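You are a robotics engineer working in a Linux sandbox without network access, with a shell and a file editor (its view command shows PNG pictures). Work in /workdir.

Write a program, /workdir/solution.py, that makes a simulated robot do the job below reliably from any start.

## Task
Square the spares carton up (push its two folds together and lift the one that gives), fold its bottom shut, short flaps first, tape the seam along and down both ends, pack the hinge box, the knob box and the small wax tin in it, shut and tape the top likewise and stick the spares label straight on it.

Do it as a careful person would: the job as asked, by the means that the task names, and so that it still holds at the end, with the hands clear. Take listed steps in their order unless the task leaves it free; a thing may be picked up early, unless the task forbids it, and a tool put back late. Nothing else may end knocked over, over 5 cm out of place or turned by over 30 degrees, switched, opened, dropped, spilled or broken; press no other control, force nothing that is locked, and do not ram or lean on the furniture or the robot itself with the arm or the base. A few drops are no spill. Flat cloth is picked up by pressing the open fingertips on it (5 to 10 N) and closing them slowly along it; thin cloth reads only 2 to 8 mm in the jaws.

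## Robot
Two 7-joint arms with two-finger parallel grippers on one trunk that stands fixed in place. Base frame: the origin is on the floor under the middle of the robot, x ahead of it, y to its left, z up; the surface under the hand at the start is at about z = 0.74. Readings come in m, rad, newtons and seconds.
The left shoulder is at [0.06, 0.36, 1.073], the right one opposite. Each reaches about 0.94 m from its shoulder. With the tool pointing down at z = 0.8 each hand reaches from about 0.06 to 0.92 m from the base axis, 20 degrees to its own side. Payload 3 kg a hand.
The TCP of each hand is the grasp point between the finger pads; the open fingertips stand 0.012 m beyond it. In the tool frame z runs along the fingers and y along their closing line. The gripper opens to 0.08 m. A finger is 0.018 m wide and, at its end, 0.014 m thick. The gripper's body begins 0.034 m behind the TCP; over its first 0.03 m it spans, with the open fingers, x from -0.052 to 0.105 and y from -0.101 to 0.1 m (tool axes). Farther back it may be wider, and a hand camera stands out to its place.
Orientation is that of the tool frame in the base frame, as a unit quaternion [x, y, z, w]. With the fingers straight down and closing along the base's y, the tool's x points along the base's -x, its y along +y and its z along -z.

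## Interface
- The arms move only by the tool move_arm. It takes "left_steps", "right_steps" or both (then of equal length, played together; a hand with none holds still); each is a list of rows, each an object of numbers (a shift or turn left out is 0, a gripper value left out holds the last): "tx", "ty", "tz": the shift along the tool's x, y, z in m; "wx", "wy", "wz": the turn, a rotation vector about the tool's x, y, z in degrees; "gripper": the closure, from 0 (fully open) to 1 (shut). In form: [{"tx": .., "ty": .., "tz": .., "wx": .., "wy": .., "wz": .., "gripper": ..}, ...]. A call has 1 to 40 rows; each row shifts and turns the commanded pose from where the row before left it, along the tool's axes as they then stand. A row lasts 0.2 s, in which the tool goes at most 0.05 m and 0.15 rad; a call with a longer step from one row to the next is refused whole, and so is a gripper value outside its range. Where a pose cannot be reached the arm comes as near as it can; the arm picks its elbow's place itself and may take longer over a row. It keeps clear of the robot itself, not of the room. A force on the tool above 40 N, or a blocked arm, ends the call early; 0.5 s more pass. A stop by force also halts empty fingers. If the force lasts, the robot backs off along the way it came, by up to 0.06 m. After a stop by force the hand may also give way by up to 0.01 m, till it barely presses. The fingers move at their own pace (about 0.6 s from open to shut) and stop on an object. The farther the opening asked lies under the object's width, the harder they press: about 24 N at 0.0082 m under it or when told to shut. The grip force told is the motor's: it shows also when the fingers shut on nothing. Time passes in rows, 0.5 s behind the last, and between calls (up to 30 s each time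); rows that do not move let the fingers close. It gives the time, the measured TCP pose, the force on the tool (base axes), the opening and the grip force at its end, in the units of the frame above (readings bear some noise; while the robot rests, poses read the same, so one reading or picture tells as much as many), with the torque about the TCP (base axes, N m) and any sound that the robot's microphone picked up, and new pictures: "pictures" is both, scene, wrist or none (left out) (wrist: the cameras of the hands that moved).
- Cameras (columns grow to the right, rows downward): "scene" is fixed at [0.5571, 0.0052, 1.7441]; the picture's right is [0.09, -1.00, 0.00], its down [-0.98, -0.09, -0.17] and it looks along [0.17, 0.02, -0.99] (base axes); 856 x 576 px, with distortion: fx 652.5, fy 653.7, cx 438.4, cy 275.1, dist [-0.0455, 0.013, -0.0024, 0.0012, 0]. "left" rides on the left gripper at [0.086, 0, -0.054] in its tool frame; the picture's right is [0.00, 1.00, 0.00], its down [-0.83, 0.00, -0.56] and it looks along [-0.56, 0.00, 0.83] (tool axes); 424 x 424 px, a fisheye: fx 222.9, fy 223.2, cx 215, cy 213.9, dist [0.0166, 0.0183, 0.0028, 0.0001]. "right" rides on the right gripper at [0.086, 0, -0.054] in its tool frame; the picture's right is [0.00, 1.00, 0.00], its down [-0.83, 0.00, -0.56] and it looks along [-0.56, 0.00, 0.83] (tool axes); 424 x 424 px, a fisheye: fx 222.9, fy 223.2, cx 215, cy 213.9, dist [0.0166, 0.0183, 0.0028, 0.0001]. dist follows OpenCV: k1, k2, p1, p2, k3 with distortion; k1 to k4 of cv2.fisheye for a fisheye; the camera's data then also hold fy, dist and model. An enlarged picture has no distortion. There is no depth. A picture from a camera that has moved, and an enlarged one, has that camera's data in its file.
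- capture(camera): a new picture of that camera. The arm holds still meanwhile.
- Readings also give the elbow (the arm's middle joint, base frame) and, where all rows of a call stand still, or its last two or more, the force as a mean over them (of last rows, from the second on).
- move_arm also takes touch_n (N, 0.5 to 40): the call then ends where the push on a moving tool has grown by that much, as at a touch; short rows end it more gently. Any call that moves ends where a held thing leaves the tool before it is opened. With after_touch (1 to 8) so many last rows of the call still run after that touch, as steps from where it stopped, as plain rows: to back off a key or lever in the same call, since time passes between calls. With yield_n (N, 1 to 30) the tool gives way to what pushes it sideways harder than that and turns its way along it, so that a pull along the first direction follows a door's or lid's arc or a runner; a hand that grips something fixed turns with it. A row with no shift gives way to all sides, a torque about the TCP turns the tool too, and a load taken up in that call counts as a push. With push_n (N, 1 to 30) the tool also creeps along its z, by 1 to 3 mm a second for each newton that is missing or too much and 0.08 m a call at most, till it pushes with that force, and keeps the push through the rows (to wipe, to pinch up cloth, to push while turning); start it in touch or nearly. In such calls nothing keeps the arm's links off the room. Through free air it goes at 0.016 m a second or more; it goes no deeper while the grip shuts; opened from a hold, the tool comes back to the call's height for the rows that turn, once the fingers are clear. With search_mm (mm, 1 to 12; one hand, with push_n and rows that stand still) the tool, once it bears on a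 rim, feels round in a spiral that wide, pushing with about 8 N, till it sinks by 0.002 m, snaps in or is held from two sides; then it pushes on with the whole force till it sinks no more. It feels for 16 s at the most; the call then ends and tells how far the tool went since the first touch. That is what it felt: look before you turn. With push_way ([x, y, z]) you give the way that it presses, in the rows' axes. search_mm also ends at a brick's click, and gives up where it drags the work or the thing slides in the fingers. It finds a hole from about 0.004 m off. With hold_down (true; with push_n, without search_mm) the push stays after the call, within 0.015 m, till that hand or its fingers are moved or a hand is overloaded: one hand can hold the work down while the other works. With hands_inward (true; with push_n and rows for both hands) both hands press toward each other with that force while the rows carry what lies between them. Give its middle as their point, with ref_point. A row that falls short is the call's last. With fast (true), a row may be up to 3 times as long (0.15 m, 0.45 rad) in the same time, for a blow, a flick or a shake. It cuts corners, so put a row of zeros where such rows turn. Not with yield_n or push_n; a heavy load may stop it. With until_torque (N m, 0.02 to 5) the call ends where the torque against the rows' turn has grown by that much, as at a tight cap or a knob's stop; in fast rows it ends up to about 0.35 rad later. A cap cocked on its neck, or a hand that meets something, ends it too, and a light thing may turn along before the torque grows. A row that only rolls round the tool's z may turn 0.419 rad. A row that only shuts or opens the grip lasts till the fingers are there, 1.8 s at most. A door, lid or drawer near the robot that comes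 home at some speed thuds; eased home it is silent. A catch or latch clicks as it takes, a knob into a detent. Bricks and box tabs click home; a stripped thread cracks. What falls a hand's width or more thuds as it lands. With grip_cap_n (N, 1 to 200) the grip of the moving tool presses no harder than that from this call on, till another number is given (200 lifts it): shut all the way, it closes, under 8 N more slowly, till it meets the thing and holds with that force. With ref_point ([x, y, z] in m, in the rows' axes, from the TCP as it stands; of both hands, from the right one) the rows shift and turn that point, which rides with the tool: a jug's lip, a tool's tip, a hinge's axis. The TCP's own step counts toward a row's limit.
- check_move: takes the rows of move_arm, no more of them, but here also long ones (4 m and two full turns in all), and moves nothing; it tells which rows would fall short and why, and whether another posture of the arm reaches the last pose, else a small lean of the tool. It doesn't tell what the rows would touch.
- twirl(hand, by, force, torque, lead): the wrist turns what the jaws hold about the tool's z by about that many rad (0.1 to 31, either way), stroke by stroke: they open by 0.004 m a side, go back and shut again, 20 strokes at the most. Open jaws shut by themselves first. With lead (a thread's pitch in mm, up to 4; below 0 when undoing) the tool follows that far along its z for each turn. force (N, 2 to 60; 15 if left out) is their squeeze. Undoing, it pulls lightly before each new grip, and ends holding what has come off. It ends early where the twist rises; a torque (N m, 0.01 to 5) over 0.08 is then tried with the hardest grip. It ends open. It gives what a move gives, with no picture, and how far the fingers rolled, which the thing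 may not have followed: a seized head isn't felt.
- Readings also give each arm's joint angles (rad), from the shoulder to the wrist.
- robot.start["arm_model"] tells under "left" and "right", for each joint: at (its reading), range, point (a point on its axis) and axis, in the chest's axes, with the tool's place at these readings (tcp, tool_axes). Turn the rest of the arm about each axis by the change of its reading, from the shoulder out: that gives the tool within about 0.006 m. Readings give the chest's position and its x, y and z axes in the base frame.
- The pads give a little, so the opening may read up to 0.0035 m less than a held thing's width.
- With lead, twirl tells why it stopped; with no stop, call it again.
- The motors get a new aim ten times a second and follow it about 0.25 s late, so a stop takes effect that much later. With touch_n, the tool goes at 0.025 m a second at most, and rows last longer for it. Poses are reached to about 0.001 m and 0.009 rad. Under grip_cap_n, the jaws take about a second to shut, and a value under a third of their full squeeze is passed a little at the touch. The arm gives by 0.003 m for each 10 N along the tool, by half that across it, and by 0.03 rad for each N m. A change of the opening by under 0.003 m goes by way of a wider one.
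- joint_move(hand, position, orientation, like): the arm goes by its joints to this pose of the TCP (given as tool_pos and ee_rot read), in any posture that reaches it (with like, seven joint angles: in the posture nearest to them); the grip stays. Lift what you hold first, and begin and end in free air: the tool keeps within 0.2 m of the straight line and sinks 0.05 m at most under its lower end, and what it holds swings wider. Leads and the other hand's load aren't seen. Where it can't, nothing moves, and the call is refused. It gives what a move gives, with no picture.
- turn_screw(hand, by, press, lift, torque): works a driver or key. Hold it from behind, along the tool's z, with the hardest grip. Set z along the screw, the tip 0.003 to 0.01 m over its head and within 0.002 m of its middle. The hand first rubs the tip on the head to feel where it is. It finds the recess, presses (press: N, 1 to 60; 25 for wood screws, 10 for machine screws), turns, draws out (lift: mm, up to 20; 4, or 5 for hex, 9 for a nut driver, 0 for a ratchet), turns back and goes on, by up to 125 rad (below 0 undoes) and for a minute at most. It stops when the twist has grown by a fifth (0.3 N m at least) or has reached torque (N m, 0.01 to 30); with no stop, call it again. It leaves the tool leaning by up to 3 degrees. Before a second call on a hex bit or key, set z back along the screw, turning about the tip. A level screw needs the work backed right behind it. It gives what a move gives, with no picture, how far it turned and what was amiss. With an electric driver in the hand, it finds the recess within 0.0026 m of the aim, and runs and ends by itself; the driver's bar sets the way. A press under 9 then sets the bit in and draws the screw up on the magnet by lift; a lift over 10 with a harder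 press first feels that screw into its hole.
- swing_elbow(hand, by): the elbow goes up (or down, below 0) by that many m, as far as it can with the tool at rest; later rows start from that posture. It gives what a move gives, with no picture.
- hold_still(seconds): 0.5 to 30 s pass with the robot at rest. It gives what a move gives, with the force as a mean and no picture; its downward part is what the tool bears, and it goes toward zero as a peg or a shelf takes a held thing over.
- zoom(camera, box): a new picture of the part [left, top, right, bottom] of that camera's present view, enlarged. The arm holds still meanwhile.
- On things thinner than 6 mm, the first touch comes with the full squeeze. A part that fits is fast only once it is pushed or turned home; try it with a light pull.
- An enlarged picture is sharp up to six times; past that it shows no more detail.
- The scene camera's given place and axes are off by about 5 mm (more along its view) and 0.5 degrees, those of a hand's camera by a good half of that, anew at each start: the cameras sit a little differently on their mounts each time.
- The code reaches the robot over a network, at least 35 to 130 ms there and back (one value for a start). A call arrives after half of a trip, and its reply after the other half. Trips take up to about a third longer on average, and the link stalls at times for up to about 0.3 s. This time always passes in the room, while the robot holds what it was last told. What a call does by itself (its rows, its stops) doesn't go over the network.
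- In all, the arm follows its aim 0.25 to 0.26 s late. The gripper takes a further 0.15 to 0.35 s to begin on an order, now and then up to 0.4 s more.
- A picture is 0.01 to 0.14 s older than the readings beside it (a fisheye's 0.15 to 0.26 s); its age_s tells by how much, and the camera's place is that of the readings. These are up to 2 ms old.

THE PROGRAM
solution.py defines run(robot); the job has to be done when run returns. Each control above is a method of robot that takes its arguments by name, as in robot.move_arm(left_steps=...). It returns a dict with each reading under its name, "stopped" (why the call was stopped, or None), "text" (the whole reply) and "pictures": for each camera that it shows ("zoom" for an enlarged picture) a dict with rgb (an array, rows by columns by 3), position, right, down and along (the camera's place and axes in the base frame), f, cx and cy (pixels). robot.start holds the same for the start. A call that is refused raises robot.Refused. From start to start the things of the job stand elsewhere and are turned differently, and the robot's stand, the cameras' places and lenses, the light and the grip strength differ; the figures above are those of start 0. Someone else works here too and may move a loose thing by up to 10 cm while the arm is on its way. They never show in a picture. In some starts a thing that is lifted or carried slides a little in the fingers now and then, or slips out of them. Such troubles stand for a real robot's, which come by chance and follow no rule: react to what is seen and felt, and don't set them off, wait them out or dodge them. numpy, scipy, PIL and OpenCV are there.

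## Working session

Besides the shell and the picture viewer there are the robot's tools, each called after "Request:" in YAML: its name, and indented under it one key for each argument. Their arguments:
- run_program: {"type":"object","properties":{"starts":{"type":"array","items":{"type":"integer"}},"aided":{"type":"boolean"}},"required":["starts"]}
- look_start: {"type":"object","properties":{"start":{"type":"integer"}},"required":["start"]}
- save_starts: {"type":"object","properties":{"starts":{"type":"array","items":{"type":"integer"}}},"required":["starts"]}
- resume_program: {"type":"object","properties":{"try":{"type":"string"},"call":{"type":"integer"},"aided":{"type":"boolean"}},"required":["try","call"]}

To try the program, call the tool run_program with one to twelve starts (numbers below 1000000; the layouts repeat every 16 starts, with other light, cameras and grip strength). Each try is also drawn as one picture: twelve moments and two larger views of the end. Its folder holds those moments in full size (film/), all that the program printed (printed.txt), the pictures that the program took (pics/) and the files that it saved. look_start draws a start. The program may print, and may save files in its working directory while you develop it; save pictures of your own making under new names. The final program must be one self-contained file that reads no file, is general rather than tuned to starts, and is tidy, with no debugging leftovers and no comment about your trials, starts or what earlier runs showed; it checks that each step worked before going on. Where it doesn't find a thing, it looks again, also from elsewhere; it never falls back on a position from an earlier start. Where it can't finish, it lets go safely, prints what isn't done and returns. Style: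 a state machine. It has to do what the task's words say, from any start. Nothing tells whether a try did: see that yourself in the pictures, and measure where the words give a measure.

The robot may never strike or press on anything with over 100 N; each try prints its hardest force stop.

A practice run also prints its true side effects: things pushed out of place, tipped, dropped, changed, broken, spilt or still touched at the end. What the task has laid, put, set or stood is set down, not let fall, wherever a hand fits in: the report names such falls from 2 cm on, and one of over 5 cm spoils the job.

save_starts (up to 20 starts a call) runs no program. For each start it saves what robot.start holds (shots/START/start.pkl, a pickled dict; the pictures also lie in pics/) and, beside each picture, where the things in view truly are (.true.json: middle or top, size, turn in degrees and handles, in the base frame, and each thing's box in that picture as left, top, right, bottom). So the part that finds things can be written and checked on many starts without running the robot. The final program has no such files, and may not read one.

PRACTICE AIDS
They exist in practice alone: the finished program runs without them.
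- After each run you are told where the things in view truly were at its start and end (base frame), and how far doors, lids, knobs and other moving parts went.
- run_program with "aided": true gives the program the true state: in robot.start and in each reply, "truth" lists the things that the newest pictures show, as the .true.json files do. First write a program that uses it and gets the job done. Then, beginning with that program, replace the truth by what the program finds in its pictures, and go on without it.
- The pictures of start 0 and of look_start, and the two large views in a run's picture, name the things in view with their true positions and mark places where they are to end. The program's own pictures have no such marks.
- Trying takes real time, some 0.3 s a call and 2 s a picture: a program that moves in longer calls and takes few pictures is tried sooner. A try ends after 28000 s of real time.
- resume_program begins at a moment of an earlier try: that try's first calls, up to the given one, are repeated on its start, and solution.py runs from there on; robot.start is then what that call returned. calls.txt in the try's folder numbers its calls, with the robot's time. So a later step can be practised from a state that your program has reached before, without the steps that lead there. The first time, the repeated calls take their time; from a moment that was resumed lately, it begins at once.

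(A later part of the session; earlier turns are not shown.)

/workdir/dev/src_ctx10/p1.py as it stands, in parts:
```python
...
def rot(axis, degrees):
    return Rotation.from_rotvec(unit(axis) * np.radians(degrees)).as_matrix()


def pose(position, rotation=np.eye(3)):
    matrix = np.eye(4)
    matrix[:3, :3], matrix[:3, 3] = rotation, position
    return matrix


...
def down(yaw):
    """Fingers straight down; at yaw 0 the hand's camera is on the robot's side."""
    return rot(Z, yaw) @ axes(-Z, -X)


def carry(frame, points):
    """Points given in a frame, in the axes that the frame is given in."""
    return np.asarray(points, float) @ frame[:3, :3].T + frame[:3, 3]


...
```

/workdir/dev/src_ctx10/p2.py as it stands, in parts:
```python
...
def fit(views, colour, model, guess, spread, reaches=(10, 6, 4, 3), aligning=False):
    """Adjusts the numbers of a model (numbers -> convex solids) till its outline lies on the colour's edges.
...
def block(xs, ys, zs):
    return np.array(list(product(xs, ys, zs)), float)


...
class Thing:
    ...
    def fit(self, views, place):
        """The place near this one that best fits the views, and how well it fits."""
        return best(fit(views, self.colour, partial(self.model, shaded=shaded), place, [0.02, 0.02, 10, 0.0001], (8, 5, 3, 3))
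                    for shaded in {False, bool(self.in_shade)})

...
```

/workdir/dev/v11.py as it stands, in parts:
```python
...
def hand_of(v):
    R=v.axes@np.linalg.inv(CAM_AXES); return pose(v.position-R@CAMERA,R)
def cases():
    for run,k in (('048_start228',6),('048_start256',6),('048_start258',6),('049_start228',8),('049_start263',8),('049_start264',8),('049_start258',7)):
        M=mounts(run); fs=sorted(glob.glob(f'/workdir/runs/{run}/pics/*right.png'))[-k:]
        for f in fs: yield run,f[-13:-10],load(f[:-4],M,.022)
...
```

```bash
cd /workdir; sed -n 421,900p src/p3.py
```

```text
                                 pose([0.55, self.station_y + 0.33 * SIDE[hand], 1.1], down(-50 * SIDE[hand]))]
                          for hand in hands})
        for hand in hands:
            self.arms.lift_elbow(hand)

    def look_at_flat(self):
        x, y = self.places[FLAT][:2]
        views = self.views(**{hand: [aloft(self.arms.at(hand), TABLE + 0.2), gaze([x, y + 0.12 * side, TABLE], 0, 8, 0.34)]
                              for hand, side in SIDE.items()})
        for hand in SIDE:
            self.arms.lift_elbow(hand)
        if not self.locate(FLAT, views):
            self.find([FLAT])
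        return self.places[FLAT]

    def place_flat(self):
        """Slides the flat carton to the station, square to the robot."""
        target = np.array([STATION_X + 0.005, self.station_y, 0, TABLE])

        def hands(place, height):
            return [standing(*place) @ touching([0, 0.135 * side, top + height], down(60 * side))
                    for side, top in ((1, 0.009), (-1, 0.0125))]

        for _ in range(3):
            place = self.look_at_flat()
            if np.linalg.norm(place[:2] - target[:2]) < 0.012 and abs(place[2]) < 4:
                return self.square_up
            self.both([hands(place, 0.03)], width=0.04)
            self.both([hands(place, -0.003)], step=0.008)
            self.both([hands(target, -0.003)], step=0.012)
            self.both([hands(target, 0.03)], step=0.02)
            self.places[FLAT] = target
        raise Setback("the flat carton will not slide")

    def square_up(self):
        """Pushes the two folds together, lifts the left one, which gives, and works the tube past square."""
        flat = standing(*self.places[FLAT])

        def at_folds(gap, left_height=0.0, right_height=0.0):
            return (on_fold(flat, 1, [0, 0.19 + gap, 0.003 + left_height], 5),
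                    on_fold(flat, -1, [0, -0.19 - gap, 0.0095 + right_height], 7))

        self.both([at_folds(0.012, 0.035, 0.035)], width=0.04)
        self.both([at_folds(0.012)], step=0.008)
        self.both([at_folds(0.009)], step=0.008)
        self.both([at_folds(-0.012)], step=0.004)
        if min(side * self.arms.force(hand)[1] for hand, side in SIDE.items()) < 8:
            self.both([at_folds(0.012)], step=0.008)
            raise Setback("the fingers missed the folds")
        self.both([at_folds(-0.0125, 0.03)], step=0.004)
        self.both([on_folds(flat, *row) for row in (
            (-0.03, 11, 6, 0.007, 5, 12), (-0.03, 15, 13, 0.005, 10, 20), (-0.03, 21, 21, 0.004, 16, 28),
            (-0.03, 28, 28, 0.003, 22, 35), (-0.03, 36, 35, 0.002, 28, 40), (-0.03, 45, 43, 0.002, 33, 44),
            (-0.03, 54, 50, 0.002, 38, 45), (-0.03, 68, 67, 0.002, 45, 45))], step=0.014)
        self.both([on_folds(flat, -0.04, 50, 52, 0.001, 35, 45), on_folds(flat, -0.06, 35, 50, 0.001, 28, 45)], step=0.014)
        left, right = on_folds(flat, -0.09, 5, 50, 0.001, 22, 45)
        self.both([on_folds(flat, -0.08, 20, 50, 0.001, 24, 45), (left, right)], step=0.014)
        self.arms.move(right=shifted(right, [0, -0.06, -0.01]), step=0.008)
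        self.arms.move(left=shifted(left, [0, 0.03, 0]), step=0.008)
        self.both([(pose([0.6, self.places[FLAT][1] + 0.26, 1.02], down(45)),
                    pose([0.6, self.places[FLAT][1] - 0.3, 1.05], down(-45)))])
        if not self.sees_tube():
            raise Setback("the carton did not open")
        return self.stand_up

    def sees_tube(self):
        """Looks whether the flat carton has opened into a tube."""
        x, y, yaw, _ = self.places[FLAT]
        self.prospect = Carton("lying", x, y - 0.03, yaw, shear=55)
        with suppress(Setback):
            self.inspect()
        if self.carton and self.carton.shear < 30:
            self.carton = None
        return self.carton is not None

    def stand_up(self):
        """Pinches the upper bottom flap and tips the tube away from the robot, so that it stands bottom up."""
        tube = self.carton
        height = 2 * HALF_WIDTH * sin(tube.shear) + 1.5 * BOARD
        hinge, pivot = np.array([-0.051, -HALF_WIDTH * cos(tube.shear), height]), np.array([0.13, 0, 0])
        start = np.array([tube.x, tube.y, tube.yaw])
        end = np.array([STATION_X - 0.133 - height / 2, self.station_y, 0])

        def tipped(angle):
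            rotation = rot(Y, angle / 2 - 45) @ down(90)
            spot = pivot + rot(Y, angle) @ (hinge - pivot) - 0.062 * rotation[:, 2]
            return standing(*(start + (end - start) * angle / 90)) @ pose(spot, rotation)

        pinch = standing(*start) @ pose(hinge + [-0.052, 0, 0.003], rot(Y, -45) @ down(90))
        self.stand_by("left")
        self.arms.move(right=[shifted(pinch, [-0.06, 0, 0.08]), shifted(pinch, [-0.06, 0, 0])], width=0.056)
        self.arms.move(right=pinch, step=0.015)
        if not 0.0015 < self.arms.grip("right", 0) < 0.012:
            self.arms.grip("right", 0.056)
            self.arms.move(right=shifted(pinch, [-0.06, 0, 0]), step=0.015)
            raise Setback("the fingers missed the flap")
        self.prospect = Carton("inverted", STATION_X + 0.025, self.station_y + 0.02, -95, shear=tube.shear, back=-8)
        self.arms.move(right=[tipped(angle) for angle in (0, 10, 20, 30, 45, 60, 75, 90)], step=0.025)
        self.arms.grip("right", 0.04)
        self.inspect()
        if self.carton.posture != "inverted":
            raise Setback("the tube did not stand up")
        self.tick_off("square the carton up")
        return self.fold_short_flaps

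    def fold_short_flaps(self):
        """Folds both short flaps in at once, well past level; that also pulls the tube square."""
        carton = self.carton

        def hands(fold, radius, off=0.0):
            squared = np.interp(fold, (0, 10, 20, 32, 45, 60, 75), (0, 0.1, 0.35, 0.6, 0.83, 0.93, 1))
            shear = carton.shear + squared * (90 - carton.shear)
            return [on_short_flap(carton, side, shear, fold, radius, off) for side in (1, -1)]

        ready = hands(0, 0.055, 0.02)
        self.both([[raised(hand, 0.05) for hand in ready], ready], width=OPEN)
        self.prospect = replace(carton, shear=88, ends=(67, 67))
        self.both([hands(*row) for row in ((0, 0.055), (10, 0.055), (20, 0.055), (32, 0.055), (45, 0.055), (60, 0.053),
                                           (75, 0.05), (90, 0.048), (105, 0.048), (118, 0.05))], step=0.007)
        self.both([hands(105, 0.048), hands(90, 0.048), hands(70, 0.048), [raised(hand, 0.06) for hand in hands(70, 0.048)]],
                  step=0.012)
        self.inspect()
        if abs(self.carton.shear - 90) > 10 or min(self.carton.ends) < 40:
            raise Setback("the short flaps did not stay folded")
        return self.turn_lengthwise

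    def swivel(self, y, yaw):
        """Slides and turns the standing carton to a place by its front flap."""
        for _ in range(3):
            carton = self.carton
            start, end = np.array([carton.x, carton.y, carton.yaw]), np.array([STATION_X, y, yaw])
            if np.linalg.norm(end[:2] - start[:2]) < 0.02 and abs(end[2] - start[2]) < 6:
                return
            hinge = pose([0, -HALF_WIDTH - BOARD / 2, carton.long_hinge], rot(X, -max(carton.front, 0)))
            pinch = hinge @ pose([0, 0, 0.065], down(180))
            way = [standing(*(start + share * (end - start))) @ pinch for share in np.linspace(0, 1, 8)]
            self.stand_by("left")
            self.arms.move(right=backed(way[0], 0.06), width=0.045)
            self.arms.move(right=way[0], step=0.015)
            if not 0.0015 < self.arms.grip("right", 0) < 0.012:
                raise Setback("the fingers missed the flap")
            self.prospect = replace(carton, x=STATION_X, y=y, yaw=yaw)
            self.arms.move(right=way, step=0.02, turn=0.1)
            self.arms.grip("right", 0.04)
            self.inspect()
        raise Setback("the carton will not turn")

    def turn_lengthwise(self):
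        """Turns the seam to point away from the robot, the way that the tape will run."""
        self.swivel(min(self.station_y, max(self.station_y - 0.05, 0)), 0)
        return self.spread_back_flap if self.carton.back > -18 else self.fold_front_flap

    def spread_back_flap(self):
        """Bends the back flap outward to make room for a hand, while the other hand steadies the carton."""
        carton = self.carton

        def hands(back, front, back_off=0.0, front_off=0.0):
            return (on_long_flap(carton, 1, back, 0.066, 12, back_off, inside=True),
                    on_long_flap(carton, -1, front, 0.045, 8, front_off, inside=True))

        ready = hands(max(carton.back, 0), max(carton.front, 0), 0.008, 0.012)
        self.both([[raised(hand, 0.06) for hand in ready], ready], width=0.04)
        self.prospect = replace(carton, front=-2, back=-29)
        self.both([hands(*row) for row in ((0, 2), (-15, -5), (-30, -6), (-45, -6), (-65, -5))], step=0.012)
        self.both([hands(-65, 0, 0.04, 0.008)], step=0.012)
        self.inspect()
        if self.carton.back > -15:
            raise Setback("the back flap did not stay spread")
        return self.pack if self.unpacked and self.face == "top" else self.fold_front_flap

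    def fold_front_flap(self):
        """Holds the short flaps down till the front flap lies over them, then creases that flap flat."""
        carton, arms = self.carton, self.arms

        def holder(height, y=0.02):
            return carton.frame @ touching([0, y, carton.short_hinge + BOARD + height], down(-90))

        def edge(*folds, radius=0.078):
            return [on_front_edge(carton, max(fold, carton.front), radius) for fold in folds]

        self.prospect = replace(carton, shear=90, front=40, ends=(85, 85))
        if carton.front < 12:
            self.both([(holder(0.09), *edge(-90, radius=0.13)), (holder(0.045), *edge(-90, radius=0.095))],
                      width={"left": OPEN, "right": 0.04})
            arms.move(right=edge(-90, radius=0.09) + edge(-90), step=0.006)
            arms.move(left=holder(-0.002), step=0.012)
            arms.move(right=edge(12, 24, 36), step=0.008)
            arms.move(left=[holder(0.02, 0.028), holder(0.06, 0.06), holder(0.1, 0.14)], step=0.015)
        else:
            arms.move(right=[backed(*edge(0), 0.07), backed(*edge(0), 0.015)], width=0.04)
            arms.move(right=edge(0, 36), step=0.008)
        arms.move(right=edge(48, 60, 74, 87), step=0.008)
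        arms.move(right=[*edge(74, 60, 45), backed(*edge(40), 0.04)], step=0.02)
        self.inspect()
        if self.carton.front < 30:
            raise Setback("the front flap did not stay folded")
        return self.fold_back_flap

    def fold_back_flap(self):
        """Folds the back flap flat while the other hand has the front flap down and keeps the carton from sliding."""
        carton, arms, width = self.carton, self.arms, 0.056

        def corner(*folds):
            return [on_front_corner(carton, fold, width) for fold in folds]

        def pusher(*rows):
            return [on_long_flap(carton, 1, fold, radius, 40, off) for fold, radius, off in rows]

        ready = (*pusher((carton.back, 0.07, 0.015)), *corner(carton.front - 15))
        self.both([[raised(hand, 0.07) for hand in ready], ready], width={"left": 0.04, "right": width})
        arms.move(right=corner(50, 70, 94), step=0.008)
        arms.rest("right")
        if arms.force("right")[2] < 3:
            raise Setback("the finger missed the front flap")
        self.prospect = replace(carton, shear=90, front=48, back=44, ends=(88, 88))
        rising = [(fold, 0.068, 0) for fold in np.linspace(carton.back, max(carton.back, 55), 5)]
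        if arms.move(left=pusher(*rising, (70, 0.062, -0.001), (80, 0.057, -0.002), (90, 0.054, -0.003)), touch_n=18):
            raise Setback("the back flap is jammed")
        arms.grip("right", width + 0.008)
        with suppress(Setback):  # Leaving the corner can feel to the robot like losing a load.
            arms.move(left=pusher((70, 0.06, 0), (45, 0.065, 0.01), (20, 0.1, 0.02)),
                      right=[*corner(70, 40), raised(*corner(30), 0.05)], step=0.02)
        self.inspect()
        if min(self.carton.front, self.carton.back) < 34:
            raise Setback("the long flaps did not stay folded")
        return self.hold_shut

    def hold_shut(self):
        """Comes down astride the seam with the left hand, closing its fingers as the flaps sink."""
        carton, radius = self.carton, 0.066

        def astride(height):
            return carton.frame @ touching([-0.035, 0, carton.top + height], rot(Y, -20) @ down(0), across=FINGER_HALF_WIDTH)

        def width(fold):
            return 2 * (HALF_WIDTH - radius * sin(fold) + BOARD * cos(fold))

        self.arms.move(left=[astride(0.11), astride(0.067)], width=width(40))
        for fold in (44, 54, 66, 80):
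            self.arms.move(left=astride(radius * cos(fold)), step=0.005, width=width(fold))
        self.hold_down(astride(0))
        self.tick_off(f"fold the {self.face} shut")
        return self.fetch_gun

    def hold_down(self, spot):
        """Leaves the left hand bearing on the shut flaps."""
        self.arms.move(left=raised(spot, -0.004), step=0.008)
        self.arms.push("left", -Z, 17, hold_down=True)
        if abs(self.arms.at("left")[2, 3] - spot[2, 3]) > 0.006:
            raise Setback("the flaps are not shut under the fingers")

    def gun(self, x, height, slope, y=0.0):
        return with_gun(self.carton, self.roller, x, height, slope, y)

    def roller_place(self):
        """Where the roller is, from the middle of the seam."""
        gun = np.linalg.inv(self.carton.frame) @ self.arms.at("right") @ np.linalg.inv(GUN_GRASP)
        return carry(gun, self.roller) - self.carton.top * Z

    def meet(self, normal, distance, newtons):
        """Puts the roller against the face of the carton that lies at a distance along its normal. Returns its place."""
        self.arms.push("right", -self.carton.frame[:3, :3] @ normal, newtons, seconds=4)
        if abs(self.roller_place() @ normal - distance - ROLLER_RADIUS) > 0.022:
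            raise Setback("the roller does not meet the carton")
        return self.roller_place()

    def roll(self, *way, step=0.006):
        """Takes the roller through some (x, height, slope) and listens whether the tape stays whole."""
        self.arms.move(right=[self.gun(*spot) for spot in way], step=step)
        if "snap" in self.arms.sounds:
            raise Setback("the tape tore")

    def check_tape_ran(self):
        if "rip" not in self.arms.sounds:
            raise Setback("the tape did not run")
        self.arms.sounds = ""

    def over_gun_place(self):
        return pose([0.6, self.places[GUN][1] + 0.06, 1.03], down(0))

    def put_gun_back(self):
        """Takes the gun off the carton, if it is at work there, then the left hand, and lays the gun where it was."""
        hand = self.arms.at("right")
        if hand[2, 2] > -0.5:
            x, y, height = self.roller_place()
            clear = shifted(hand, [0.03 * np.sign(x) * (height < -0.005), 0, 0])
            self.arms.move(right=[clear, raised(clear, max(0.055 - height, 0))], step=0.012)
            self.arms.move(left=[raised(self.arms.at("left"), 0.04), shifted(self.arms.at("left"), [0, 0.04, 0.1])])
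            self.arms.move(right=[self.gun(max(x, -0.04), max(height, 0.07), 45, min(y, -0.16)), self.over_gun_place()],
                           step=0.03, turn=0.1)
        self.set_down("right", self.places[GUN])

    def return_gun(self):
        """Lays a gun that has slipped back where it belongs; a shallow grasp keeps the hand above the label feeder."""
        self.stand_by(*SIDE)
        self.pick_up("right", GUN, lambda place: raised(standing(*place) @ GUN_GRASP, 0.014), HANDLE)
        self.set_down("right", self.gun_home)
        self.gun_home = None
        return self.take_stock

    def fetch_gun(self):
        """Takes up the tape gun and brings its roller behind the carton's far wall."""
        self.roller = GUN_ROLLER
        self.pick_up("right", GUN, lambda place: standing(*place) @ GUN_GRASP, HANDLE)
        self.arms.move(right=[aloft(self.arms.at("right"), 0.97), self.over_gun_place(), self.gun(0.145, 0.06, 45, -0.2),
                              self.gun(0.145, 0.04, 80)], step=0.03, turn=0.1)
        self.arms.move(right=self.gun(0.14, -TAPE_END, 80), step=0.02)
        return self.tape_far_end

    def tape_far_end(self):
        """Rolls the tape up the far wall and sets the roller down on the top, just past the edge that would catch it."""
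        self.arms.sounds = ""
        x = self.meet(X, HALF_LENGTH + BOARD, 3)[0] - 0.005
        self.arms.move(right=self.gun(x, 0.008 - TAPE_END, 80), step=0.004)
        self.arms.sounds = self.arms.sounds.replace("snap", "")
        self.roll((x, 0.022, 80), (x - 0.013, 0.022, 80))
        self.check_tape_ran()
        self.roller = self.roller + (self.meet(Z, 0, 4)[2] - ROLLER_RADIUS) * X
        self.roll((0.095, 0.008, 80), (0.062, 0.008, 83))
        return self.tape_seam

    def tape_seam(self):
        """Moves the left hand out of the gun's way, to beside the seam, and rolls on to past the near edge."""
        carton, arms = self.carton, self.arms

        def beside_seam(height):
            return carton.frame @ touching([0, 0.06, carton.top + height], rot(X, -42) @ down(-90), across=FINGER_HALF_WIDTH)

        self.prospect = replace(carton, front=90, back=90, ends=(90, 90))
        lifted = shifted(arms.aim["left"], [-0.01, 0, 0.055])
        arms.move(left=[lifted, pose(lifted[:3, 3] + [-0.02, 0.04, 0], down(-45)), shifted(beside_seam(0.05), [-0.04, 0.03, 0]),
                        beside_seam(0.02)])
        self.hold_down(beside_seam(0))
        self.roll((-0.02, 0.004, 55), (-0.1, 0.001, 22), step=0.012)
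        self.check_tape_ran()
        return self.tape_near_end

    def tape_near_end(self):
        """Goes wide of the near edge, rolls the tape down the wall and tips the gun till its blade cuts."""
        self.roll((-0.14, 0.001, 22), (-0.14, -0.009, 22), step=0.005)
        x = self.meet(-X, HALF_LENGTH + BOARD, 4)[0] + 0.003
        self.roll((x, -0.015, 22), (x, -TAPE_END, 22), step=0.005)
        self.check_tape_ran()
        for slope in (40, 50, 56, 62, 70):
            self.arms.move(right=self.gun(x - 0.00045 * max(slope - 50, 0), -TAPE_END, slope), step=0.008)
            if "snap" in self.arms.sounds:
                return self.check_tape
        raise Setback("the tape was not cut")

    def check_tape(self):
        """Puts the gun back and looks whether the tape holds the flaps shut all along the seam."""
        self.put_gun_back()
        views = self.inspect()
        if min(self.carton.front, self.carton.back) < 75 or self.carton.taped(views) < 0.95:
            raise Setback("the tape does not cover the seam")
        self.tick_off(f"tape the {self.face}")
        return self.fetch_label if self.face == "top" else self.turn_over

    def turn_over(self):
        """Squeezes the carton between both hands, lifts it and rolls it over onto its taped bottom."""
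        carton, middle = self.carton, 0.075
        grip = carton.top - middle + 0.002

        def hands(*args):
            return on_long_walls(carton, *args)

        self.both([[carton.frame @ pose([0, 0.17 * side, 0.3], down(-90 * side)) for side in (1, -1)],
                   hands(0.22, -180, -38, 0.04), hands(grip, -180, -38, 0.02)], width=OPEN)
        self.both([hands(grip, -180, -38, -0.005)], step=0.005)
        self.both([hands(grip + 0.03, -180, -38, -0.005)], step=0.01)
        self.both([hands(0.2, -180, 0, -0.0045)], step=0.02, turn=0.08)
        self.both([hands(0.2, roll, 0, -0.0045) for roll in (-135, -90, -45, 0)], turn=0.12)
        self.both([hands(middle + 0.03, 0, 24, -0.0045)], step=0.02, turn=0.08)
        self.both([hands(middle - 0.005, 0, 24, -0.0045)], touch_n=3)
        apart = [shifted(self.arms.at(hand), [0, 0.03 * side, 0.005]) for hand, side in SIDE.items()]
        self.both([apart], step=0.008)
        self.both([[raised(hand, 0.1) for hand in apart],
                   [carton.frame @ pose([0, 0.22 * side, 0.3], down(70 * side)) for side in (1, -1)]])
        self.inspect()
        if self.carton.posture != "upright":
            raise Setback("the carton did not turn over")
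        return self.spread_back_flap

    def pack(self):
        """Puts the next item on the carton's floor: the boxes go to the two ends and the tin between them."""
        item, carton, arms = self.unpacked[0], self.carton, self.arms
        x, roll, lowest = {KNOBS: (0, 26, 0.04), HINGES: (0.006, -7, 0.044), TIN: (0.003, 3, 0.03)}[item]
        self.stand_by("right")
        self.pick_up("left", item, lambda place: self.grasp_for("left", item, place, 10), item.size[1])
        arms.move(left=[aloft(arms.at("left"), TABLE + 0.26), in_carton(carton, x, 0.26, roll), in_carton(carton, x, 0.2, roll)],
                  step=0.03)
        arms.move(left=in_carton(carton, x, lowest, roll), touch_n=4)
        if arms.at("left")[2, 3] > TABLE + lowest + 0.05:
            raise Setback(f"the {item.name} does not go in")
        self.release("left")
        self.unpacked.remove(item)
        self.leave_carton()
        return self.make_room

    def leave_carton(self):
        self.arms.move(left=[raised(self.arms.at("left"), 0.025), in_carton(self.carton, 0, 0.21, 0)], step=0.02)

    def make_room(self):
        """Pushes the boxes in the carton to its two ends, so that the middle is free for what is still to come."""
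        for _ in range(5):
            seen = self.look_inside()
            ways = [way for box, way in ((KNOBS, -1), (HINGES, 1))
                    if box not in self.unpacked and way * seen.get(box, 0) < box.size[1] / 2 + 0.046]
            if not ways or not self.unpacked:
                break
            self.shove(ways[0])
        self.inspect()
        if self.unpacked:
            return self.pack
        self.tick_off("pack the carton")
        return self.turn_crosswise

    def shove(self, way):
        """Lowers the shut fingers into the middle of the carton and opens them, which pushes a box toward an end.

        Where they come down on the box itself, they drag it that way by its lid, which makes room for the next try.
        """
        arms = self.arms

        def swung(share, height):
            return in_carton(self.carton, 0.005 * way * share, height, -5 * way * share)

        arms.move(left=swung(-1, 0.07), step=0.02, width=0)
        if arms.move(left=swung(-1, 0.04), touch_n=3):
            arms.push("left", -Z, 5)
            arms.move(left=swung(1, arms.aim["left"][2, 3] - TABLE), step=0.004, turn=0.04)
        else:
            arms.move(left=swung(0, 0.039), step=0.008)
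            arms.grip("left", OPEN)
            arms.grip("left", 0.05)
        self.leave_carton()

    def turn_crosswise(self):
        """Turns the carton so that each hand has a short flap before it."""
        if abs(self.carton.yaw + 90) > 20:
            self.swivel(self.station_y, -90)
        return self.fold_short_flaps

    def fetch_label(self):
        """Scoops up the end of the label that stands out of its feeder, pinches it and draws the label off."""
        def hand(place, x, height, width=0.05):
            return pinching(standing(*place[:2], place[2] + 90, TABLE + FEEDER_HEIGHT), x, height, 60, width)

        self.stand_by("left")
        place = self.close_in("right", LABEL, lambda place: backed(hand(place, -0.05, 0), 0.13), 0.05)
        self.arms.move(right=[hand(place, -0.075, height) for height in (0.03, -0.014)], step=0.012)
        self.arms.move(right=[hand(place, -0.049, -0.014), hand(place, -0.039, 0.014)], step=0.006)
        for width in (0.036, 0.022, 0.008, 0):
            self.arms.move(right=hand(place, -0.039, 0.014, width), width=width)
        self.arms.move(right=hand(place, -0.06, 0.06, 0), step=0.012)
        if LABEL.fit(self.views(right=hand(place, -0.09, 0.16, 0)), place)[1] > 0.6:
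            raise Setback("the label stayed in its feeder")
        del self.places[LABEL]
        return self.stick_label

    def stick_label(self):
        """Lays the label along the front flap; the left hand pins its far end while the right one peels off it."""
        carton, arms = self.carton, self.arms
        frame = carton.frame @ pose([-0.007, -HALF_WIDTH / 2, carton.top])
        pin = frame @ touching([0.046, 0.01, 0], rot(Y, 8) @ down(180), FINGER_HALF_WIDTH, (OPEN + FINGER_THICKNESS) / 2)
        arms.move(right=[pinching(frame, -0.002, height, 45) for height in (0.16, 0.1)], step=0.03)
        arms.move(right=[pinching(frame, x, height, 45) for x, height in (
            (-0.002, 0.076), (-0.008, 0.07), (-0.022, 0.048), (-0.032, 0.02))], step=0.006)
        arms.move(left=[shifted(pin, [0.01, 0.2, 0.1]), shifted(pin, [0.015, 0.07, 0.03])], width=OPEN)
        arms.move(left=[shifted(pin, [0.005, 0, 0.02]), pin], step=0.01)
        arms.push("left", -Z, 10)
        for width in (0.012, 0.024):
            arms.move(right=pinching(frame, -0.032 - width / 4, 0.02, 45, width), width=width)
        arms.move(right=pinching(frame, -0.06, 0.016, 45, 0.024), step=0.004)
        arms.move(right=pinching(frame, -0.09, 0.016, 45, 0.024), step=0.006)
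        arms.move(right=pinching(frame, -0.11, 0.06, 45, 0.024), step=0.012)
        return self.press_label

    def press_label(self):
        """Presses the label on from end to end and looks whether it sits straight."""
```

```bash
cd /workdir; sed -n 900,965p src/p3.py; cat dev/b.py; ls dev | tr '\n' ' '; echo; cat dev/x6.py
```

```text
        """Presses the label on from end to end and looks whether it sits straight."""
        carton, arms = self.carton, self.arms
        frame = carton.frame @ pose([0, -HALF_WIDTH / 2, carton.top])

        def dab(x, height):
            return frame @ touching([x, 0, height], down(180))

        self.stand_by("right")
        arms.move(left=[raised(arms.at("left"), 0.02), dab(0.048, 0.03)], step=0.02)
        arms.grip("left", 0.03)
        for x in np.linspace(0.048, -0.048, 7):
            arms.move(left=[dab(x, 0.012), dab(x, -0.004)], step=0.006)
            arms.move(left=dab(x, 0.012), step=0.01)
        views = self.inspect()
        middle = carry(self.carton.frame, [0, -HALF_WIDTH / 2, self.carton.top])
        place, score = LABEL.fit(views, [*middle[:2], self.carton.yaw - 90, middle[2] - FEEDER_HEIGHT])
        if score < 0.4 or abs(wrap(place[2] - self.carton.yaw + 90)) > 8:
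            raise Setback("the label is not seen to sit straight")
        self.tick_off("stick the label on")
        self.stand_by(*SIDE)
        return None

    def take_stock(self):
        """After a setback: finds the loose things again, sees how far the carton has got and goes on from there."""
        if self.station_y is None:
            return self.survey
        self.find([GUN])
        if self.gun_home is not None:
            return self.return_gun
        if self.carton:
            self.inspect()
        elif not self.sees_tube():
            self.find([FLAT, *ITEMS])
            return self.clear_space
        carton = self.carton
        if carton.posture == "lying":
            return self.stand_up
        self.tick_off("square the carton up")
        if self.is_done("tape the top"):
            if LABEL in self.places:
                return self.fetch_label
            return self.stick_label if self.arms.width("right") < 0.002 else self.press_label
        if self.is_done(f"tape the {self.face}"):
            return self.turn_over
        if self.face == "top" and not self.is_done("pack the carton"):
            return self.find_unpacked if carton.back < -15 else self.spread_back_flap
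        if carton.front > 34:
            return self.hold_shut if carton.back > 34 else self.fold_back_flap
        if carton.front > 12:
            return self.fold_front_flap
        return self.turn_lengthwise if min(carton.ends) > 40 else self.turn_crosswise

    def find_unpacked(self):
        """Sees which items are in the carton and where on the table the others are."""
        self.look_inside()
        self.find(self.unpacked)
        return self.make_room


def run(robot):
    Job(robot).run()
# b.py [final | RUN:CALL[:state] ...] [stop=STATE,..] [peek=STATE,..] [extra=file] : build solution.py
import sys,glob,subprocess,ast,re
a=[x for x in sys.argv[1:] if '=' not in x]; o=dict(x.split('=') for x in sys.argv[1:] if '=' in x)
s=''.join(open(f'/workdir/src/p{i}.py').read()+('\n' if i<3 else '') for i in (1,2,3))
if a[:1]!=['final']:
    h=open('/workdir/dev/harness.py').read(); R=[]
    for spec in a:
        run,call,*st=spec.split(':')
        rows=[ast.literal_eval(l) for l in open(f'/workdir/runs/{run}/states.txt')]
        r=list([r for r in rows if r[0]==int(call)][-1])
        if st: r[1]=st[0]
        t=float(re.search(rf'after call {call} t(\d+)',open(f'/workdir/runs/{run}/log.txt').read())[1])
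        R.append((t,tuple(r))); print('resume',run,r[:2],t)
    h=h.replace('_RESUMES = []','_RESUMES = '+repr(R))
    for k in ('stop','peek','quit'):
        if k in o: h=h.replace(f'_{k.upper()} = ()',f'_{k.upper()} = {o[k].split(",")!r}')
    if 'extra' in o: h+=open('/workdir/dev/'+o['extra']).read()
    s+=h
open('/workdir/solution.py','w').write(s); subprocess.run(['python3','/workdir/dev/chk.py'])
b.py c1.py chk.py col.py dry.py e1.py e10.py e11.py e12.py e13.py e14.py e2.py e3.py e4.py e5.py e6.py e7.py e8.py e9.py el.py fe.py g1.py harness.py hs.py jt.py k1.py k2.py k3.py k4.py k5.py k6.py k9.py kin.py lay.py lb.py lg.py lh.py lib.py m1.py mk.sh mo.py mont.py mt.py pk.py pl.py pp.sh rect.py src_ctx10 src_ctx7 src_ctx8 src_ctx9 st1.py st2.py st3.py st4.py st5.py st6.py st7.py sv.py tp.py tv.py v1.py v10.py v11.py v12.py v2.py v3.py v4.py v5.py v6.py v7.py v8.py v9.py x1.py x2.py x3.py x4.py x5.py x6.py 

def _true_y(s, picture="wrist"):
    a = s.arms; a.play({"right_steps": [{}] * 5}, dict(pictures=picture))
    T = {t["name"]: t for t in a.reply.get("truth") or []}
    C = [t for n, ts in a.robot.truth for t in ts if t["name"] == "spares carton inside"][-1]
    g = T["red tape gun"]; F = standing(*C["top"][:2], wrap(C["yaw"], 180))
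    droop = cos(80) * np.tan(np.radians(g["yaw"] - wrap(C["yaw"], 180)))
    y = carry(np.linalg.inv(F), g["centre"])[1] + 0.141 * droop
    print(f"  P true y {y*1000:.1f} droop {np.degrees(droop):.1f} nominal {s.roller_place()*1000} f{a.force('right')} M{a.reply['right_moment']} w{a.width('right')*1000:.1f} carton yaw {C['yaw']} sounds {a.sounds}", file=_log)
    return y

def _try(s):
    a = s.arms
    a.grip("right", 0); g = a.reply["right_grip_force"]
    y0 = _true_y(s, "both")
    if g < 25 or 28 < g < 31.5: plan = [(y, 0.009) for y in (0.02, 0.016, 0.013, 0.01, 0.007, 0.004, 0.0)]
    elif g > 37: plan = [(-y, 0.009) for y in (0.02, 0.016, 0.013, 0.01, 0.007, 0.004, 0.0)]
    else: plan = [(0.0, d) for d in (0.0, 0.002, 0.004, 0.006, 0.008, 0.01)]
    print("  P grip", g, file=_log)
    wall = None
    for y, d in plan:
        y -= y0
        a.move(right=s.gun(0.135, -TAPE_END, 80, y), step=0.01)
        a.sounds = ""
        if wall is None: wall = s.meet(X, HALF_LENGTH + BOARD, 2.5)[0]
        a.move(right=[s.gun(wall - d, -TAPE_END, 80, y), s.gun(wall - d, -0.03, 80, y)], step=0.004)
        print(f"  P plan y{(y+y0)*1000:.0f} d{d*1000:.0f}", file=_log)
        _true_y(s)
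        if "rip" in a.sounds:
            for h in (-0.02, -0.01, 0.0, 0.01):
                a.sounds = ""
                a.move(right=s.gun(wall - d, h, 80, y), step=0.004); _true_y(s)
            break
        a.move(right=s.gun(0.135, -0.03, 80, y), step=0.01)
    a.move(right=s.gun(0.145, 0.04, 80), step=0.01)
    s.put_gun_back()
    a.move(left=gaze([s.carton.x + 0.11, s.carton.y, 0.9], -120, 35, 0.3))
    a.rest("left", pictures="both")
    return None
_try.__name__ = "tape_far_end"
_Dev.tape_far_end = _try
```

```bash
cd /workdir; cat dev/v12.py; cat dev/tp.py; cat dev/lg.py
```

```text
from v11 import *
import pickle
GUN_GRASP = pose([-0.036, -0.016, 0.029], down(0))
def held(H,n): return H@pose([0,n[2],n[1]],rot(Y,n[0])@rot(Z,n[3]))@np.linalg.inv(GUN_GRASP)
W=float(sys.argv[1]); TH=float(sys.argv[2])
HB=block((-0.16,-0.02),(-0.016-W/2,-0.016+W/2),(0.029-TH/2,0.029+TH/2))
tr={}
for run,n,v in cases():
    if run not in tr:
        P=[l for l in open(f'/workdir/runs/{run}/log.txt') if l.startswith('  P') and 'plan' not in l and 'grip' not in l]
        tr[run]=iter(P); k=0
    l=next(tr[run],''); k+=1
    H=hand_of(v)
    nums,s=fit([v],'red',lambda n:[carry(held(H,n),HB)],[0,0,0,0],[8,.004,.003,2],(24,16,10,6,4,3))
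    r=carry(np.linalg.inv(H@np.linalg.inv(GUN_GRASP))@held(H,nums),[.141,-.05,.029])
    if k in (1,3,5): print(run[:3],run[-3:],n,nums*[1,1000,1000,1],'%.2f'%s,'roller',(r-[.141,-.05,.029])*1000,'mount',v.mount[:3]*1000,l[4:62].strip())
# tp.py RUN [k..] : compact taping passes (roller position from the right hand's pose)
import sys,re,pickle,ast
exec(open('/workdir/src/p1.py').read()+open('/workdir/src/p2.py').read()+open('/workdir/src/p3.py').read())
run=sys.argv[1]; d=f'/workdir/runs/{run}'; J={n:r for n,t,r in pickle.load(open(d+'/joints.pkl','rb'))}
rows=list(map(ast.literal_eval,open(d+'/states.txt'))); L={int(m[1]):l for l in open(d+'/log.txt') if (m:=re.match(r'  (\d+) t',l))}; k=0
for i,r in enumerate(rows):
    if r[1]!='tape_far_end': continue
    k+=1
    if sys.argv[2:] and str(k) not in sys.argv[2:]: continue
    D=dict((a[1],b) for a,b in r[2][1]); c=D['carton']; c=Carton(c[1],0,0,0).adjusted(c[2]); ro=np.array(D['roller'][1])
    o=f'#{k} @{r[0]} {c.posture[:3]} x{c.x:.3f} roller{np.round((ro-GUN_ROLLER)*1000,1)[:2]}:'
    for n in range(r[0],min(r[0]+30,max(L)+1)):
        l=L[n]
        if ('set_down' in l or 'views' in l) and n>r[0]: break
        h=re.search(r'HEARD ([a-z, ]*)',l); h=h[1].replace('rip','r').replace('snap','S').replace(', ','').strip() if h else ''
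        if ' R[' in l:
            j=J[n]; H=pose(j['right_tool_pos'],Rotation.from_quat(j['right_ee_rot']).as_matrix()); p=(carry(np.linalg.inv(c.frame)@H@np.linalg.inv(GUN_GRASP),ro)-c.top*Z)*1000
            f=re.search(r' R\[.*?\] f\[(.*?)\] w([\d.]+)',l); F=[float(x) for x in f[1].split()]
            o+=f' ({p[0]:.0f},{p[2]:.0f})F{F[0]:.0f},{F[2]:.0f}w{f[2][1:]}{h}'
        elif 'push' in l: o+=' L'+re.search(r' f\[(.*?)\]',l)[1].split()[2]+h
    print(o)
# lg.py RUN from to  | lg.py RUN s (summary)
import sys,re
L=open(f'/workdir/runs/{sys.argv[1]}/log.txt').read().splitlines(); n=0
def c(l):
    l=re.sub(r' \[stop(s so|ped in).*','',l); l=re.sub(r'(:\d+)?<(tape_seam|pack|run|swivel|turn_lengthwise):\d+','',l)
    l=re.sub(r' \[(left|right) joints allow.*?\]\]','',l); l=re.sub(r'\[ +','[',l); l=re.sub(r' +\]',']',l); l=re.sub(r' +',' ',l); l=re.sub(r'(?<![0-9])0\.(?=\d)','.',l)
    l=re.sub(r'STOP stopped in row (\d+) \((.)\w+ hand\): the force on the tool changed by as much',r'TOUCH\2\1',l); l=l.replace('STOP stopped in ','STOP ')
    l=re.sub(r'(rest|grip|views|press):\d+<',r'\1<',l); l=re.sub(r'<(clear_space|table_views):\d+','',l); return l.strip()
for l in L:
    m=re.match(r'  (\d+) t',l)
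    if m: n=int(m[1])
    if sys.argv[2]=='s':
        if l.startswith('STATE'): print(l.split()[1]+'@'+l.split()[4],end=' ')
        elif 'SETBACK' in l or ('STOP' in l and 'as much' not in l) or 'outside' in l: print('\n  ',c(l)[:230])
    elif sys.argv[2]=='f':
        if 'fit '+(sys.argv[3] if sys.argv[3:] else '') in l: print(n,c(l))
    elif int(sys.argv[2])<=n<=int(sys.argv[3]) and 'rest:' not in l.split('<')[0]+'' or (int(sys.argv[2])<=n<=int(sys.argv[3]) and 'views' not in l): print(c(l)[:200])
print()
```

```bash
cd /workdir; cat dev/harness.py | head -120; cat dev/v11.py | head -30; cat dev/pk.py
```

```text
# ---- development harness
import pickle as _pk, base64 as _b64
_RESUMES = []
_STOP = ()
_PEEK = ()
_QUIT = ()
_log = open("log.txt", "w", buffering=1)
np.set_printoptions(precision=3, suppress=True, linewidth=200)
_THINGS = {t.name: t for t in (*ITEMS, GUN, LABEL, FLAT)}


def _brief(ts):
    T = {t["name"].replace("spares carton ", ""): t for t in ts}
    o = ""
    if "inside" in T: o += f"in{np.array(T['inside']['top'])} y{T['inside']['yaw']:.0f}"
    for k, t in T.items():
        if "now" in t and (abs(t["now"]) > 3.5 or "wall" in k) and k not in ("back wall", "right wall"): o += f" {''.join(w[0] for w in k.split())}{t['now']:.0f}"
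    for k in _WATCH:
        if k in T: o += f" {k[-4:]}{np.array(T[k]['centre'])} y{T[k]['yaw']:.0f} t{T[k]['tilt']}"
    return o


_WATCH = []


class _Proxy:
    state = None

    def __init__(s, robot):
        s.r, s.start, s.Refused, s.n, s.last, s.truth, s.joints = robot, robot.start, robot.Refused, 0, robot.start, [], []

    def __getattr__(s, name):
        def call(**kw):
            import sys
            f, chain = sys._getframe(1), []
            while f and f.f_code.co_name != "step":
                if f.f_code.co_name not in ("play", "move", "both"): chain.append(f"{f.f_code.co_name}:{f.f_lineno}")
                f = f.f_back
            s.n += 1
            peek = name == 'move_arm' and s.state in _PEEK and 'pictures' not in kw
            if peek: kw['pictures'] = 'scene'
            r = s.last = getattr(s.r, name)(**kw)
            o = f"  {s.n} t{r['time']:.0f} {'<'.join(chain[:3])}"
            for h in SIDE:
                if h + "_steps" in kw:
                    o += f" {h[0].upper()}{np.array(r[h + '_tool_pos'])} f{np.round(r[h + '_ft_force'], 1)} w{r[h + '_grip_width'] * 1000:.1f}"
            for h in SIDE:
                if len(kw.get(h + "_steps", [])) == 1 and r[h + "_grip_force"] > 5: o += f" g{r[h + '_grip_force']:.0f}"
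            if name == "joint_move": o += f" JM {np.round(kw['like'], 1)} -> {np.round(r[kw['hand'] + '_joint angles'], 1)}"
            if r.get("heard"): o += " HEARD " + str(r["heard"])[:60]
            if r["stopped"]: o += " TOUCH" + r["stopped"][14:18] if "as much" in r["stopped"] else " STOP " + r["stopped"][11:100]
            for k in r:
                if k not in s.start and k not in ("heard", "stopped", "text", "pictures", "truth") and not any(w in k for w in ("mean", "allow", "stops so", "stopped in")): o += f" [{k[:90]}: {str(r[k])[:40]}]"
            s.joints.append((s.n, r["time"], {k: r[k] for k in r if "joint angles" in k or "elbow" in k or "tool_pos" in k or "ee_rot" in k or "moment" in k}))
            _pk.dump(s.joints, open("joints.pkl", "wb"))
            if kw.get("pictures") and r.get("truth"):
                s.truth.append((s.n, r["truth"])); _pk.dump(s.truth, open("truth.pkl", "wb"))
            print(o, file=_log)
            if peek: print('    T ' + _brief(r.get('truth') or []), file=_log)
            return r
        return call


def _enc(v):
    if isinstance(v, Thing): return ("T", v.name)
    if isinstance(v, Carton): return ("C", v.posture, [float(x) for x in v.numbers()])
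    if isinstance(v, dict): return ("D", [(_enc(k), _enc(x)) for k, x in v.items()])
    if isinstance(v, np.ndarray): return ("A", v.tolist())
    if isinstance(v, (list, tuple)): return ("L" if isinstance(v, list) else "U", [_enc(x) for x in v])
    return ("V", float(v) if isinstance(v, np.floating) else v)


def _dec(v):
    k = v[0]
    if k == "T": return _THINGS[v[1]]
    if k == "C": return Carton(v[1], 0, 0, 0).adjusted(v[2])
    if k == "D": return {_dec(a): _dec(b) for a, b in v[1]}
    if k == "A": return np.array(v[1])
    if k in "LU": return (list if k == "L" else tuple)(_dec(x) for x in v[1])
    return v[1]


_fit = fit
def fit(views, colour, model, guess, *a, **k):
    n, sc = _fit(views, colour, model, guess, *a, **k)
    if sc > 0.45: print(f"    fit {colour} {n[:8]} score {sc:.2f} from {np.array(guess[:3])}", file=_log)
    return n, sc


class _Dev(Job):
    begun = False

    def step(s, state):
        p = s.arms.robot
        name = state.__name__
        if (name in _STOP and s.begun) or getattr(p, "quit_now", None) is True: return None
        s.begun = name != 'survey' or s.begun
        p.state = name
        print(f"STATE {name} after call {p.n} t{p.last['time']:.0f} {s.carton.posture if s.carton else ''}", file=_log)
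        d = {k: v for k, v in s.__dict__.items() if k not in ("arms", "begun", "visits", "setbacks") and not callable(v)}
        with open("states.txt", "a") as f: print(repr((p.n, name, _enc(d), _enc(s.arms.aim), _enc(s.arms.load))), file=f)
        def logged():
            try:
                return state()
            except Exception as e:
                print(f"SETBACK {name}: {e!r}", file=_log)
                if any(name.startswith(q) for q in _QUIT): p.quit_now = True
                raise
        logged.__name__ = name
        return Job.step(s, logged)

    def look_inside(s):
        seen = Job.look_inside(s)
        T = {t["name"]: t for t in s.arms.reply.get("truth") or []}
        print("    INSIDE", {k.name[-9:]: round(v * 1000) for k, v in seen.items()}, "truth",
              {k[-9:]: (np.round(carry(np.linalg.inv(s.carton.frame), t["centre"]) * 1000).astype(int).tolist(), t["tilt"]) for k, t in T.items() if k in ("hinge box", "knob box", "small wax tin") and s.carton.is_under(t["centre"])}, file=_log)
        return seen

from v1 import *
import ast,re
def mounts(run):
    rows=[ast.literal_eval(l) for l in open(f'/workdir/runs/{run}/states.txt')]
    return {a[1]:np.array(b[1]) for a,b in dict((a[1],b) for a,b in rows[-1][2][1])['mounts'][1]}
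CAM_AXES=np.column_stack([[0,1,0],unit([-.83,0,-.56]),unit([-.56,0,.83])])
def hand_of(v):
    R=v.axes@np.linalg.inv(CAM_AXES); return pose(v.position-R@CAMERA,R)
def cases():
    for run,k in (('048_start228',6),('048_start256',6),('048_start258',6),('049_start228',8),('049_start263',8),('049_start264',8),('049_start258',7)):
        M=mounts(run); fs=sorted(glob.glob(f'/workdir/runs/{run}/pics/*right.png'))[-k:]
        for f in fs: yield run,f[-13:-10],load(f[:-4],M,.022)
if __name__=='__main__':
  ims=[]
  for run,n,v in cases():
    H=hand_of(v); o=[]
    lk=v.colour('red')[...,0]
    P=[]
    for row in (10,50,100,150,200,240):
        r=lk[row-2:row+3].mean(0); c=np.where(r>.5)[0]; c=c[(c>100)&(c<330)]
        o.append((c.min(),c.max(),round(float(np.median(r[c])),1)) if len(c) else None)
    print(run[:3],run[-3:],n,[x and int(x[1]-x[0]) for x in o],[x and x[2] for x in o])
    if len(ims)<1 or ims[-1][0]!=run: ims.append((run,v))
  save([np.hstack([v.picture['rgb'][:300,80:350],np.dstack([np.uint8(np.clip(v.colour('red')[:300,80:350,0]*170+40,0,255))]*3)]) for r,v in ims[1:]],2)
# pk.py RUN.. : items in the carton's frame at each inspection while packing
import sys,pickle,ast
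exec(''.join(open(f'/workdir/src/p{i}.py').read() for i in (1,2,3)))
for run in sys.argv[1:]:
    last=None
    for n,ts in pickle.load(open(f'/workdir/runs/{run}/truth.pkl','rb')):
        T={t['name']:t for t in ts}; I=T.get('spares carton inside')
        if not I: continue
        F=standing(*I['top'][:2],I['yaw']); o=''
        for k in ('hinge box','knob box','small wax tin'):
            if k in T:
                p=carry(np.linalg.inv(F),T[k]['centre'])
                if np.abs(p[:2]).max()<.2: o+=f" {k[-9:-4]}{np.round(p*1000).astype(int)} y{wrap(T[k]['yaw']-I['yaw'],180):.0f} t{T[k]['tilt']}"
        if o and o!=last: print(run,n,f"{I['yaw']:.0f}",o); last=o
```

```bash
cd /workdir/dev; cat > v13.py <<'E'
from v11 import *
GUN_GRASP = pose([-0.036, -0.016, 0.029], down(0))
def grasp(n): return GUN_GRASP@np.linalg.inv(pose([0,n[2],n[1]],rot(Y,n[0])@rot(Z,n[3])))
for x0,x1 in ((-.16,-.02),(-.1535,-.03),(-.136,-.036)):
    HB=block((x0,x1),(-.027,-.005),(.015,.043)); print(x0,x1)
    R={}
    for run,n,v in cases():
        H=hand_of(v)
        nums,s=fit([v],'red',lambda n:[carry(H@np.linalg.inv(grasp(n)),HB)],[0,0,0,0],[8,.003,.003,2],(24,16,10,6,4,3))
        R.setdefault(run,[]).append([nums[0],nums[1]*1000,nums[2]*1000,nums[3],s])
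    for run,r in R.items(): r=np.array(r); print('  ',run,np.round(np.median(r,0),2),'sd',np.round(r.std(0)[:2],1),'min score %.2f'%r[:,4].min())
E
python3 v13.py; grep -h "P true" ../runs/049_start{228,263,264,258}/log.txt | cut -c1-40 | awk 'NR%4==1'
```

```text
-0.16 -0.02
   048_start228 [-0.1  3.3 -1.9  0.1  0.4] sd [0.1 0.4] min score 0.23
   048_start256 [0.8 4.1 0.5 0.1 0.4] sd [0.3 0.2] min score 0.27
   048_start258 [ 0.4  5.3  0.1 -0.   0.4] sd [1.  0.3] min score 0.36
   049_start228 [-0.   4.  -1.8 -0.4  0.4] sd [0.  0.1] min score 0.37
   049_start263 [ 0.3  3.3  0.4 -0.1  0.4] sd [0. 0.] min score 0.38
   049_start264 [ 0.2  4.9 -1.5 -0.1  0.4] sd [0. 0.] min score 0.41
   049_start258 [ 3.9  3.7  0.3 -0.9  0.3] sd [0.1 0. ] min score 0.30
-0.1535 -0.03
   048_start228 [-0.1  3.3 -1.9  0.1  0.4] sd [0.1 0.4] min score 0.28
   048_start256 [0.8 4.1 0.5 0.1 0.5] sd [0.3 0.2] min score 0.30
   048_start258 [ 0.4  5.3  0.1 -0.   0.4] sd [1.  0.3] min score 0.40
   049_start228 [-0.1  4.  -1.7 -0.4  0.4] sd [0.  0.1] min score 0.42
   049_start263 [ 0.3  3.2  0.4 -0.1  0.4] sd [0. 0.] min score 0.42
   049_start264 [ 0.2  4.8 -1.5 -0.1  0.5] sd [0.  0.1] min score 0.46
   049_start258 [ 3.9  3.7  0.3 -0.9  0.3] sd [0.1 0. ] min score 0.33
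-0.136 -0.036
   048_start228 [-0.2  3.2 -1.9  0.1  0.5] sd [0.1 0.4] min score 0.30
   048_start256 [0.8 4.  0.5 0.1 0.5] sd [0.3 0.2] min score 0.34
   048_start258 [ 0.3  5.2  0.1 -0.   0.5] sd [1.  0.3] min score 0.45
   049_start228 [-0.1  3.9 -1.7 -0.4  0.5] sd [0. 0.] min score 0.48
   049_start263 [ 0.2  3.2  0.4 -0.1  0.5] sd [0. 0.] min score 0.49
   049_start264 [ 0.1  4.7 -1.4 -0.2  0.5] sd [0. 0.] min score 0.49
   049_start258 [ 3.8  3.6  0.3 -0.9  0.4] sd [0.1 0. ] min score 0.38
  P true y 3.6 droop -0.2 nominal [142.0
  P true y -14.6 droop 0.0 nominal [123.
  P true y 0.9 droop 0.0 nominal [139.83
  P true y -0.8 droop -0.2 nominal [126.
  P true y 0.2 droop -0.2 nominal [121.2
  P true y -0.8 droop -0.2 nominal [124.
  P true y -0.4 droop 0.0 nominal [119.8
  P true y 11.8 droop 3.4 nominal [124.7
  P true y 14.8 droop 4.2 nominal [117.3
```

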